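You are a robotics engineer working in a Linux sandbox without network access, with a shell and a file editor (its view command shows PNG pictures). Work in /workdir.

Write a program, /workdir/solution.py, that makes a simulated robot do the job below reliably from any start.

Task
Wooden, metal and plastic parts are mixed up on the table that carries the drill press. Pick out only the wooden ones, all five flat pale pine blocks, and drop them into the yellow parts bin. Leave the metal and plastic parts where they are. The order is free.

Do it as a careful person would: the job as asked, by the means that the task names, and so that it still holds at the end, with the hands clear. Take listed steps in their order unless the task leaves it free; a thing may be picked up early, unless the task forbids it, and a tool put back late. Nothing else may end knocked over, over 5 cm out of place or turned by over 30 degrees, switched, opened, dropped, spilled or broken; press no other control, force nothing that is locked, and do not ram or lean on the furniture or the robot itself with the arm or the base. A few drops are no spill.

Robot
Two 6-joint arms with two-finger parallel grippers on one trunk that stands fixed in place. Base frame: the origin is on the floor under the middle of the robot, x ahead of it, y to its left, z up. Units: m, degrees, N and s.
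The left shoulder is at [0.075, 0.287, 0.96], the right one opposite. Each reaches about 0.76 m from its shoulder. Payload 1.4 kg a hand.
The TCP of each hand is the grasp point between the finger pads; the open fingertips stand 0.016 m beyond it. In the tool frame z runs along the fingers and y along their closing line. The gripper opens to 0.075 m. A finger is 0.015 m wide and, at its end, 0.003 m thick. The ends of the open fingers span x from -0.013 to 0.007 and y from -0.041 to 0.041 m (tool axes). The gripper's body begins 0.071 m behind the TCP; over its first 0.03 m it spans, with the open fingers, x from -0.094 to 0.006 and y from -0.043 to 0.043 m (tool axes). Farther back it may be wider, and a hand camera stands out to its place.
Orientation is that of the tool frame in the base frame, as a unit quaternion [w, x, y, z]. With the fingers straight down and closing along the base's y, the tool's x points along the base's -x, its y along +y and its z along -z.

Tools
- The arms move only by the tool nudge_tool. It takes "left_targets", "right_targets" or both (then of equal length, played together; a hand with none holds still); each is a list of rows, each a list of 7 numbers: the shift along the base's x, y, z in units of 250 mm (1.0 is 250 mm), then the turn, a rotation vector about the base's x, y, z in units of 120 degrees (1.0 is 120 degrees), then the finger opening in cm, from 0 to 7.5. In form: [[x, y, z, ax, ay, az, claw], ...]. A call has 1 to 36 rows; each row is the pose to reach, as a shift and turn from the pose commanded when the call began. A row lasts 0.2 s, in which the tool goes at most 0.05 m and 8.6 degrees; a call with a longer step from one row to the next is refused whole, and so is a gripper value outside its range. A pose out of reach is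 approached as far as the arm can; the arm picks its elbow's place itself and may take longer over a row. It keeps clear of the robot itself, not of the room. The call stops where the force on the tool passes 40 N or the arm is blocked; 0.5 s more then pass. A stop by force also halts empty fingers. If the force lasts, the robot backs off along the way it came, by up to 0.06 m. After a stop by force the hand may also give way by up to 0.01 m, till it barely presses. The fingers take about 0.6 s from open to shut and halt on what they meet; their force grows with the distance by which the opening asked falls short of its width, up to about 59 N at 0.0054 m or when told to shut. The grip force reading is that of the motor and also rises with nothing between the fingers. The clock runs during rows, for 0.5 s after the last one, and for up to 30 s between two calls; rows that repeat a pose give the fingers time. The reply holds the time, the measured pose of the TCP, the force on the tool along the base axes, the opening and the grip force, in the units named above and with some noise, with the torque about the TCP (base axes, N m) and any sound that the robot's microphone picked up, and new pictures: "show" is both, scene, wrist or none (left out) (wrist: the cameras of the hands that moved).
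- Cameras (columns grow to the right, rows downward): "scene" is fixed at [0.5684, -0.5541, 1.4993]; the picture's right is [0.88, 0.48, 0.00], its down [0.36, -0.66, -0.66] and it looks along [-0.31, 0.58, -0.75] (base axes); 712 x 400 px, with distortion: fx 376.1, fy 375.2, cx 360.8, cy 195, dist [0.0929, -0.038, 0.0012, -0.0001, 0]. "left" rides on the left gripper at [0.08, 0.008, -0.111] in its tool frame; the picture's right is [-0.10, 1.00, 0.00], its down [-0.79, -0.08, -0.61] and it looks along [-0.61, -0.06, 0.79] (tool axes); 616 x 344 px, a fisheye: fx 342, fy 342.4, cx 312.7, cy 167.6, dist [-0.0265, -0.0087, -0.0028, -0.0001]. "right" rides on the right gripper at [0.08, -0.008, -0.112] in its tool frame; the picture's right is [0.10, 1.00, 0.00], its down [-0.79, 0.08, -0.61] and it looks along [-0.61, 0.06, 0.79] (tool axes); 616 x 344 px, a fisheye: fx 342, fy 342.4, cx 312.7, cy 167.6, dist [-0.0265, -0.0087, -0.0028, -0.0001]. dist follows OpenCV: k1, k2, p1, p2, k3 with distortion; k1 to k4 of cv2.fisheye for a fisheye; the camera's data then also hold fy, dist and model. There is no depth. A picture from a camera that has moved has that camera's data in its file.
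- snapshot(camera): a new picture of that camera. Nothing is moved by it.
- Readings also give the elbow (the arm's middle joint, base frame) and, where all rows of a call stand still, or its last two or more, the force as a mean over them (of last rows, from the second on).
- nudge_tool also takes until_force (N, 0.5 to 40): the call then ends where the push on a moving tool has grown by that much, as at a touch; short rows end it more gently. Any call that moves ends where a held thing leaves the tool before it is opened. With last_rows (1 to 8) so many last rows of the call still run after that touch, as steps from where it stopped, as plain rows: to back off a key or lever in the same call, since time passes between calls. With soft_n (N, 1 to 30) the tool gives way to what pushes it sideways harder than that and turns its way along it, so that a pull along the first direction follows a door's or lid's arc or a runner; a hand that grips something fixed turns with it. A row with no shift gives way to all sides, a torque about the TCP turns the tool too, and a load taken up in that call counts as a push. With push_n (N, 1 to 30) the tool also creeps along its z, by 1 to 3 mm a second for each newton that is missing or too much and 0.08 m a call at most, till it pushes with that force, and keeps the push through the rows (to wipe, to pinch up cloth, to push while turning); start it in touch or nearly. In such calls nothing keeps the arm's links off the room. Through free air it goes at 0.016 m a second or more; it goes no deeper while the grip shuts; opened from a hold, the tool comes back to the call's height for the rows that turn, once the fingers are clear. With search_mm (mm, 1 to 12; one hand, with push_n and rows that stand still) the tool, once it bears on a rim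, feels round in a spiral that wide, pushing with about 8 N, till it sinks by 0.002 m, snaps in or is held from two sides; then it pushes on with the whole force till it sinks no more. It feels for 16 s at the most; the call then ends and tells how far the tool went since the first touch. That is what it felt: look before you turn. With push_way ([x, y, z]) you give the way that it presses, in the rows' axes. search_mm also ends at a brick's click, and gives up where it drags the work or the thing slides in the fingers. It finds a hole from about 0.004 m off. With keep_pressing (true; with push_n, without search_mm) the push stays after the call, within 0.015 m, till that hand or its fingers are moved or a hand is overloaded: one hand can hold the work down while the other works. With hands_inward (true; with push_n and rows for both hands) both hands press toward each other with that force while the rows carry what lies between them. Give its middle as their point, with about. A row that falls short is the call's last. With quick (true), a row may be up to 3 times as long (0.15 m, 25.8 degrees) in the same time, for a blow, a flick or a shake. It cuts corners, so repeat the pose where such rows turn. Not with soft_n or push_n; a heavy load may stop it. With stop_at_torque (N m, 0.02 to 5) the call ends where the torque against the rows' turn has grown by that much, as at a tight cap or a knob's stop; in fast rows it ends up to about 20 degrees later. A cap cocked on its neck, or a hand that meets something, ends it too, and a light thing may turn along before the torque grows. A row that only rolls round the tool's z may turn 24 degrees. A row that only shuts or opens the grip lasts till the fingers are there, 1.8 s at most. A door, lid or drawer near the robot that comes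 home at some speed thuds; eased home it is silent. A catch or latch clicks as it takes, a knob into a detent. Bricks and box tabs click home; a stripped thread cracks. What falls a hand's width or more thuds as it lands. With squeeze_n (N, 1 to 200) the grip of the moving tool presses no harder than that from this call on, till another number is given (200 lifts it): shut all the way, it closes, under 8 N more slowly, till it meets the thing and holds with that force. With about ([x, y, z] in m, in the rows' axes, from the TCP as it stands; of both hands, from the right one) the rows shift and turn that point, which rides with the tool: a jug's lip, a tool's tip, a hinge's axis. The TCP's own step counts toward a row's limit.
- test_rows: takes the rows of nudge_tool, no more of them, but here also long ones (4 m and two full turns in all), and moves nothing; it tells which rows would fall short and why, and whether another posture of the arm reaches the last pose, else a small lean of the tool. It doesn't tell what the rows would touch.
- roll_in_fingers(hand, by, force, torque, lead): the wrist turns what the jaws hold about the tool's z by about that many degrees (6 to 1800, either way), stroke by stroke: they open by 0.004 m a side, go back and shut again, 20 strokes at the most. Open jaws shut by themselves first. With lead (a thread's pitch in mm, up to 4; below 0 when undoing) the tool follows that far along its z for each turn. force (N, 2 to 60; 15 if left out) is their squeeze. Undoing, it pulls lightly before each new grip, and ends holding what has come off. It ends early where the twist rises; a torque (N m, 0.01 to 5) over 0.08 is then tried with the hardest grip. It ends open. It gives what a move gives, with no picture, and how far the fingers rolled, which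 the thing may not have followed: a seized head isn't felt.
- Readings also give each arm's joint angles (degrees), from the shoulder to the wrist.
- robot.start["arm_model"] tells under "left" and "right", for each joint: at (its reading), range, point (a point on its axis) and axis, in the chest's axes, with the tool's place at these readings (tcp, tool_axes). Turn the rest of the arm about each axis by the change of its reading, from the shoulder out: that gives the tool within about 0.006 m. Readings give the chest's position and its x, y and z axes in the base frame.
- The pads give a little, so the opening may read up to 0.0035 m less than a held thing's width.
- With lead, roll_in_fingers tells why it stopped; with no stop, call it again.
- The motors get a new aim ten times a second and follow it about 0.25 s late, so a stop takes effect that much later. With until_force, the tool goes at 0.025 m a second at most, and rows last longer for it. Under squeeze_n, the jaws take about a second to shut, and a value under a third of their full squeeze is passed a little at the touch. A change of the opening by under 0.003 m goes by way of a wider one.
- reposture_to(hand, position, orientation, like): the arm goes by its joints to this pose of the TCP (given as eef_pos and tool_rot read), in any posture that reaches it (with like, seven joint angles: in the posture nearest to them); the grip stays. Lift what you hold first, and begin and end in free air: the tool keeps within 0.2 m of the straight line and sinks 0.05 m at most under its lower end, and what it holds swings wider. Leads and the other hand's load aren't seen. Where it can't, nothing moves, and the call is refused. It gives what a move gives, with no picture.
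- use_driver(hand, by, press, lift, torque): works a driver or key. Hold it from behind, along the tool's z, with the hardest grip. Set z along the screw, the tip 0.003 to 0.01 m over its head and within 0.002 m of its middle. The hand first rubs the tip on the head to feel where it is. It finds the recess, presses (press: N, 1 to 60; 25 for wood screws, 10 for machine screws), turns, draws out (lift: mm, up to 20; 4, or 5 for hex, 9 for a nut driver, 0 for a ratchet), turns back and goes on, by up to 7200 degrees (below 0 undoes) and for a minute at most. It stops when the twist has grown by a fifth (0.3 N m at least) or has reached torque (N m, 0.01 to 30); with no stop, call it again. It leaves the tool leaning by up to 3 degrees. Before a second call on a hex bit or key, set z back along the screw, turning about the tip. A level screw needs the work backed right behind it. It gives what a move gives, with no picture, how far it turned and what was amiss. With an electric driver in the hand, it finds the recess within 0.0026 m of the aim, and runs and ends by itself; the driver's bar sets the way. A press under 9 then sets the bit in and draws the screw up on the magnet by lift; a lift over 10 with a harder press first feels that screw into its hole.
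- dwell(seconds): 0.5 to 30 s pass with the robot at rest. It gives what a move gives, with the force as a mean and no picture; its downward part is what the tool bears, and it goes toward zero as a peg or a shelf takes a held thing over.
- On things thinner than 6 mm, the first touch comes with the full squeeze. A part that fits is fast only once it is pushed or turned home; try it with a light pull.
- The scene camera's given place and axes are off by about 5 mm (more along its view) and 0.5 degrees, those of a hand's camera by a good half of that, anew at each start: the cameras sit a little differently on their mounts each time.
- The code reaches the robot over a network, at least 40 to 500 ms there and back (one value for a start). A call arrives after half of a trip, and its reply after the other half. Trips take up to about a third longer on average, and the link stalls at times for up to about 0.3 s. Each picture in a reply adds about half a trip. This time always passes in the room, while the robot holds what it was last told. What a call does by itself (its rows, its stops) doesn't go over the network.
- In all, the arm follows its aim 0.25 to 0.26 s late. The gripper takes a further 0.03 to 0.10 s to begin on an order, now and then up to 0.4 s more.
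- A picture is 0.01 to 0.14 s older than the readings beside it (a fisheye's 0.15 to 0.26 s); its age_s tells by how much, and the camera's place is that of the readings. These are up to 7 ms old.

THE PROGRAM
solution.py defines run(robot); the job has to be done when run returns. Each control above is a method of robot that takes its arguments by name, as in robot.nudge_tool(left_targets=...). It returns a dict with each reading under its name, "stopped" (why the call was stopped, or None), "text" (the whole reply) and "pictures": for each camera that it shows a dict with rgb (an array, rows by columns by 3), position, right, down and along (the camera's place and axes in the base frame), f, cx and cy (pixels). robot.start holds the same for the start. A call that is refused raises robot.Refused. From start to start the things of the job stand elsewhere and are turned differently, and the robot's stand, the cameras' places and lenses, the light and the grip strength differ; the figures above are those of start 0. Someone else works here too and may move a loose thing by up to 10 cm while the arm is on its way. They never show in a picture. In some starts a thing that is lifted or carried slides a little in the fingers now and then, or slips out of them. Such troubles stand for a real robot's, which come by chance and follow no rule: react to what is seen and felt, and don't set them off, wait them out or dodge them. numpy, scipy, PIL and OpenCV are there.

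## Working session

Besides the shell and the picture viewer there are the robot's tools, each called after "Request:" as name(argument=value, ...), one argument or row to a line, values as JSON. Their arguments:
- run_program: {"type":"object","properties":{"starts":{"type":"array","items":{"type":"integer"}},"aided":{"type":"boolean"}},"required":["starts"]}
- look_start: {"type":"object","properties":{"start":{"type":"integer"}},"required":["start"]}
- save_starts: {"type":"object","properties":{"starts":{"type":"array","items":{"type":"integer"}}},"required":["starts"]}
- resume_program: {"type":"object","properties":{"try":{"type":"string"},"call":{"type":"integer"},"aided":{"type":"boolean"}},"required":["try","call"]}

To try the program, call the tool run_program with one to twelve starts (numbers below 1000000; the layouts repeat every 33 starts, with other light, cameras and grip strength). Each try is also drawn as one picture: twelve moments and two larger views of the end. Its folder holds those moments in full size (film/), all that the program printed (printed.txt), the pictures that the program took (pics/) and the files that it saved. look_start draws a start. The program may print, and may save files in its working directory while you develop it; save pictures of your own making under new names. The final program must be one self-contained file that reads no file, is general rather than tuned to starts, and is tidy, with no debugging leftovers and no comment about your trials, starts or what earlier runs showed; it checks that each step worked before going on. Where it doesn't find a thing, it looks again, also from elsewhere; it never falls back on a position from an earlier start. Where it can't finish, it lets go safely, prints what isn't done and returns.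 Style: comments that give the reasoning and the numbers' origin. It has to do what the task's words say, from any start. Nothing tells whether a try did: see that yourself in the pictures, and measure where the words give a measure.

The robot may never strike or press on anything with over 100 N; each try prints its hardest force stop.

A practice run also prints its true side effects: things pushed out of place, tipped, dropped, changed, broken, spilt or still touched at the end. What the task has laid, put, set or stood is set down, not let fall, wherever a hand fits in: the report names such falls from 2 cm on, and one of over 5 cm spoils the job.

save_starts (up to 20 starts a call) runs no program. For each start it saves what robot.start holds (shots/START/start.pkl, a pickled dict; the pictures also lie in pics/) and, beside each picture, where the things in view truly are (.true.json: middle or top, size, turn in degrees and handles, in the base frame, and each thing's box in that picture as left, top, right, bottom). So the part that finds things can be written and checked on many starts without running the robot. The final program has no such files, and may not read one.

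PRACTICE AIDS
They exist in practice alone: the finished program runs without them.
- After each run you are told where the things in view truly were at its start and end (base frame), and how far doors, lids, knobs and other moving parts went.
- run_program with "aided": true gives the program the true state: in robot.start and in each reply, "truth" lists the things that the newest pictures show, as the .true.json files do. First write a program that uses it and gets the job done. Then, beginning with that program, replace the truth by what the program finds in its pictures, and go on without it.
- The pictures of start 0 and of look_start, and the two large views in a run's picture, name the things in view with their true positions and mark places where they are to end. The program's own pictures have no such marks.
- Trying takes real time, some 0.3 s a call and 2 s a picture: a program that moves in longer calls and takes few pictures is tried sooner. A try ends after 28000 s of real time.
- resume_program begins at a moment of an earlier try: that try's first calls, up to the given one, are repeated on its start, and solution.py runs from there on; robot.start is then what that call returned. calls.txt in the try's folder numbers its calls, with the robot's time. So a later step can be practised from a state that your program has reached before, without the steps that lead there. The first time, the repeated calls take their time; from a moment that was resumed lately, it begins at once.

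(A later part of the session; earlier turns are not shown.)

View /workdir/pics/ends_027.png

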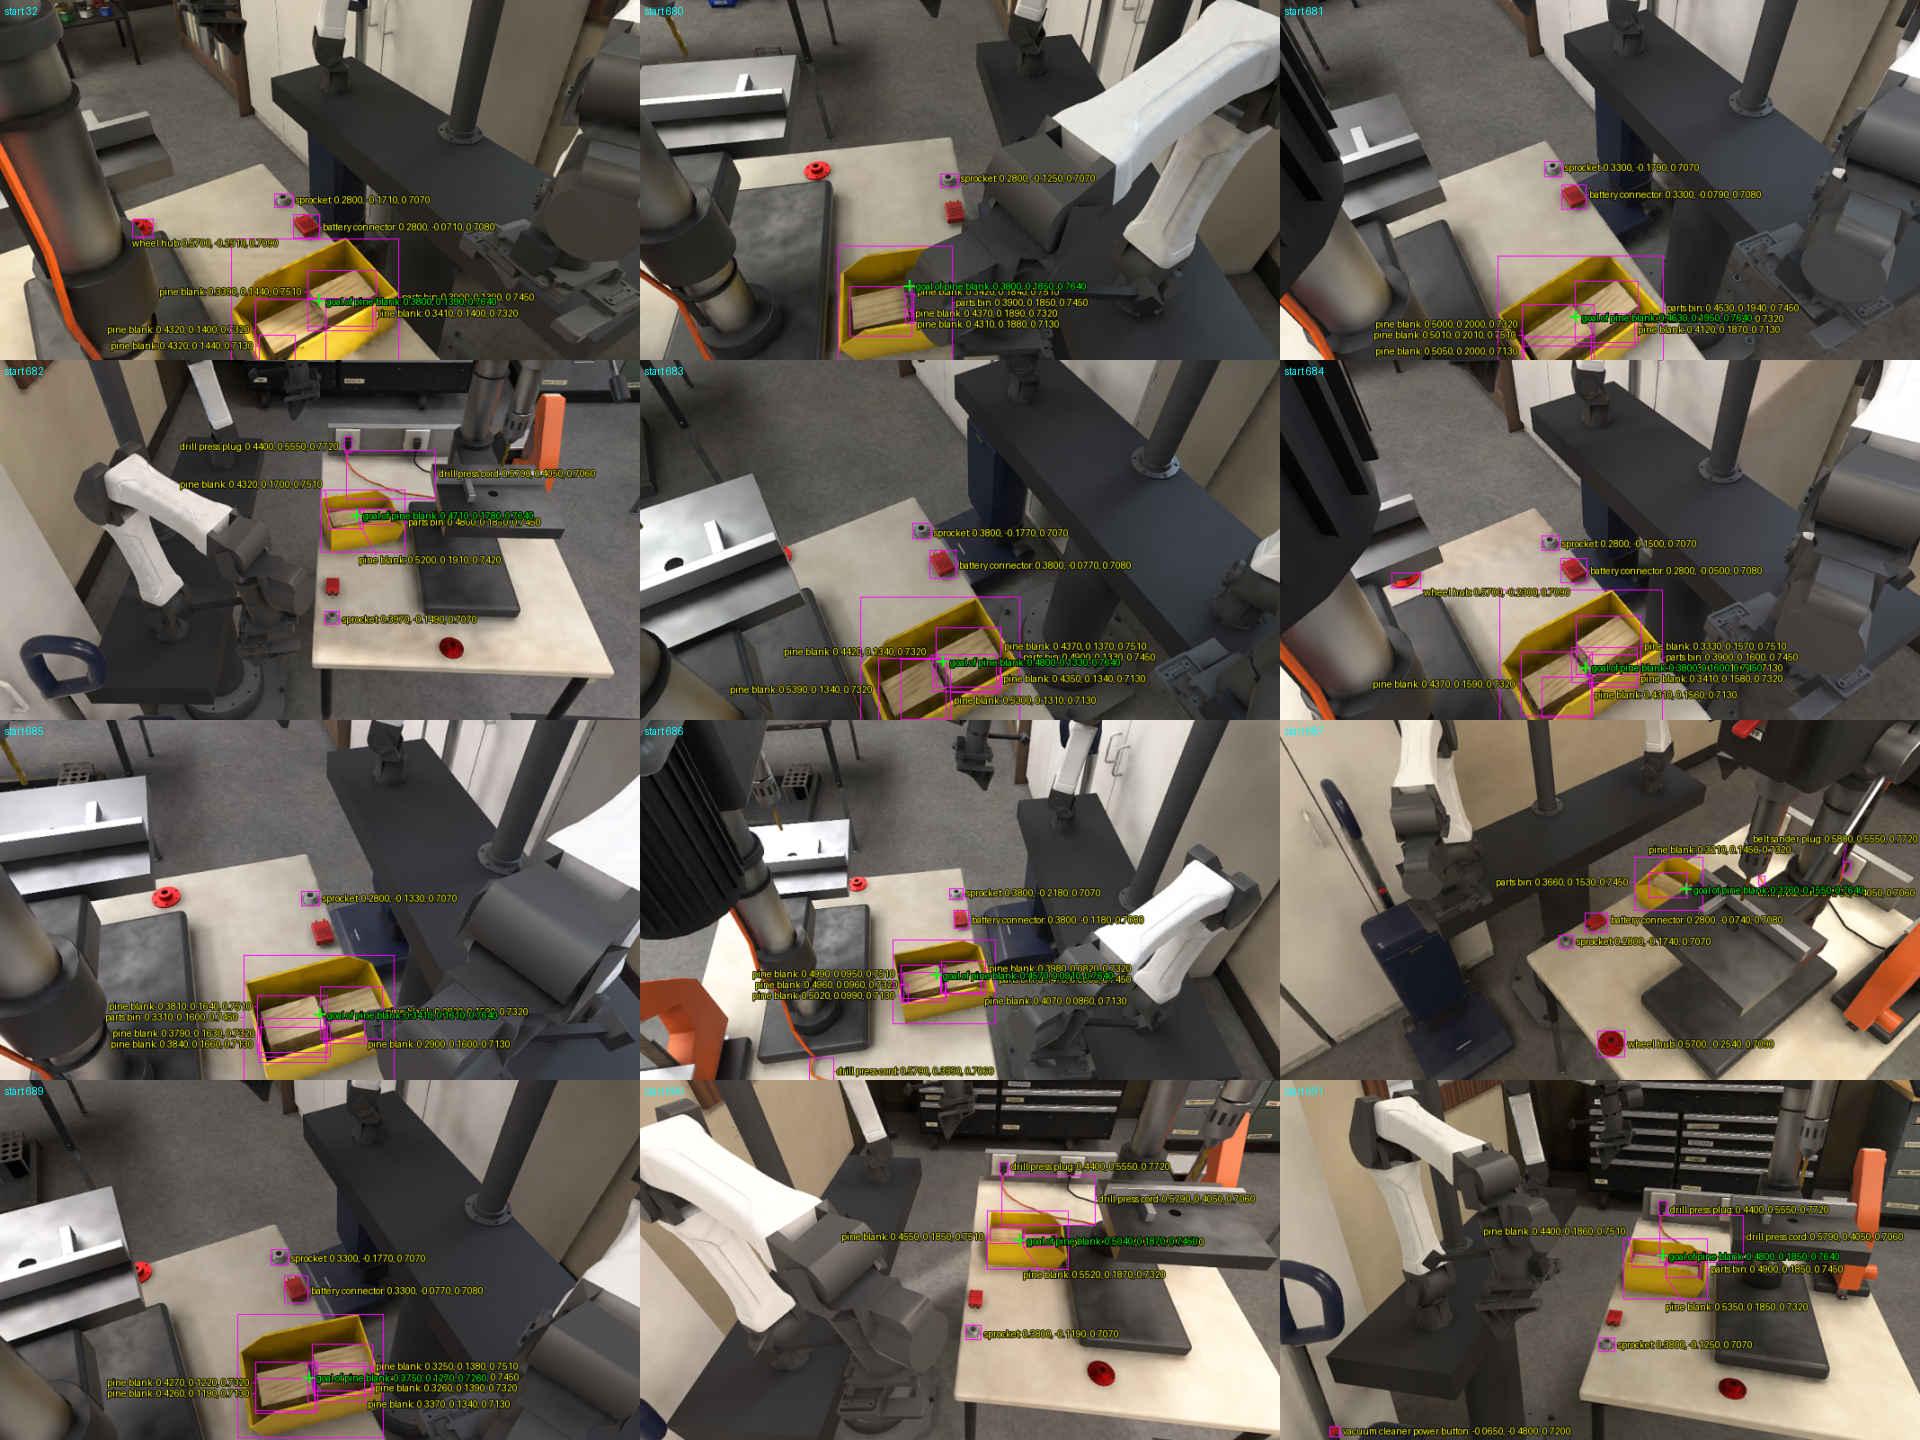

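View /workdir/pics/end_682.png

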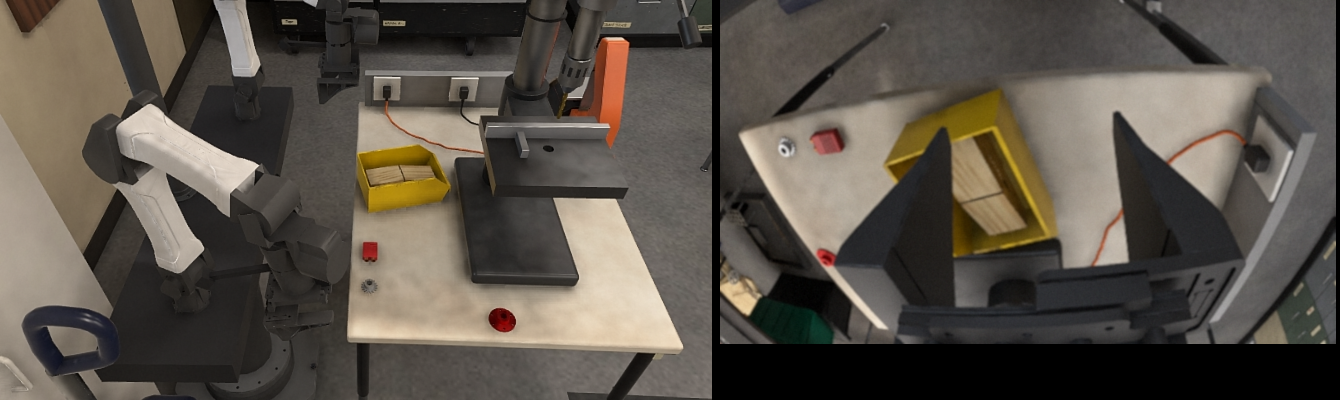

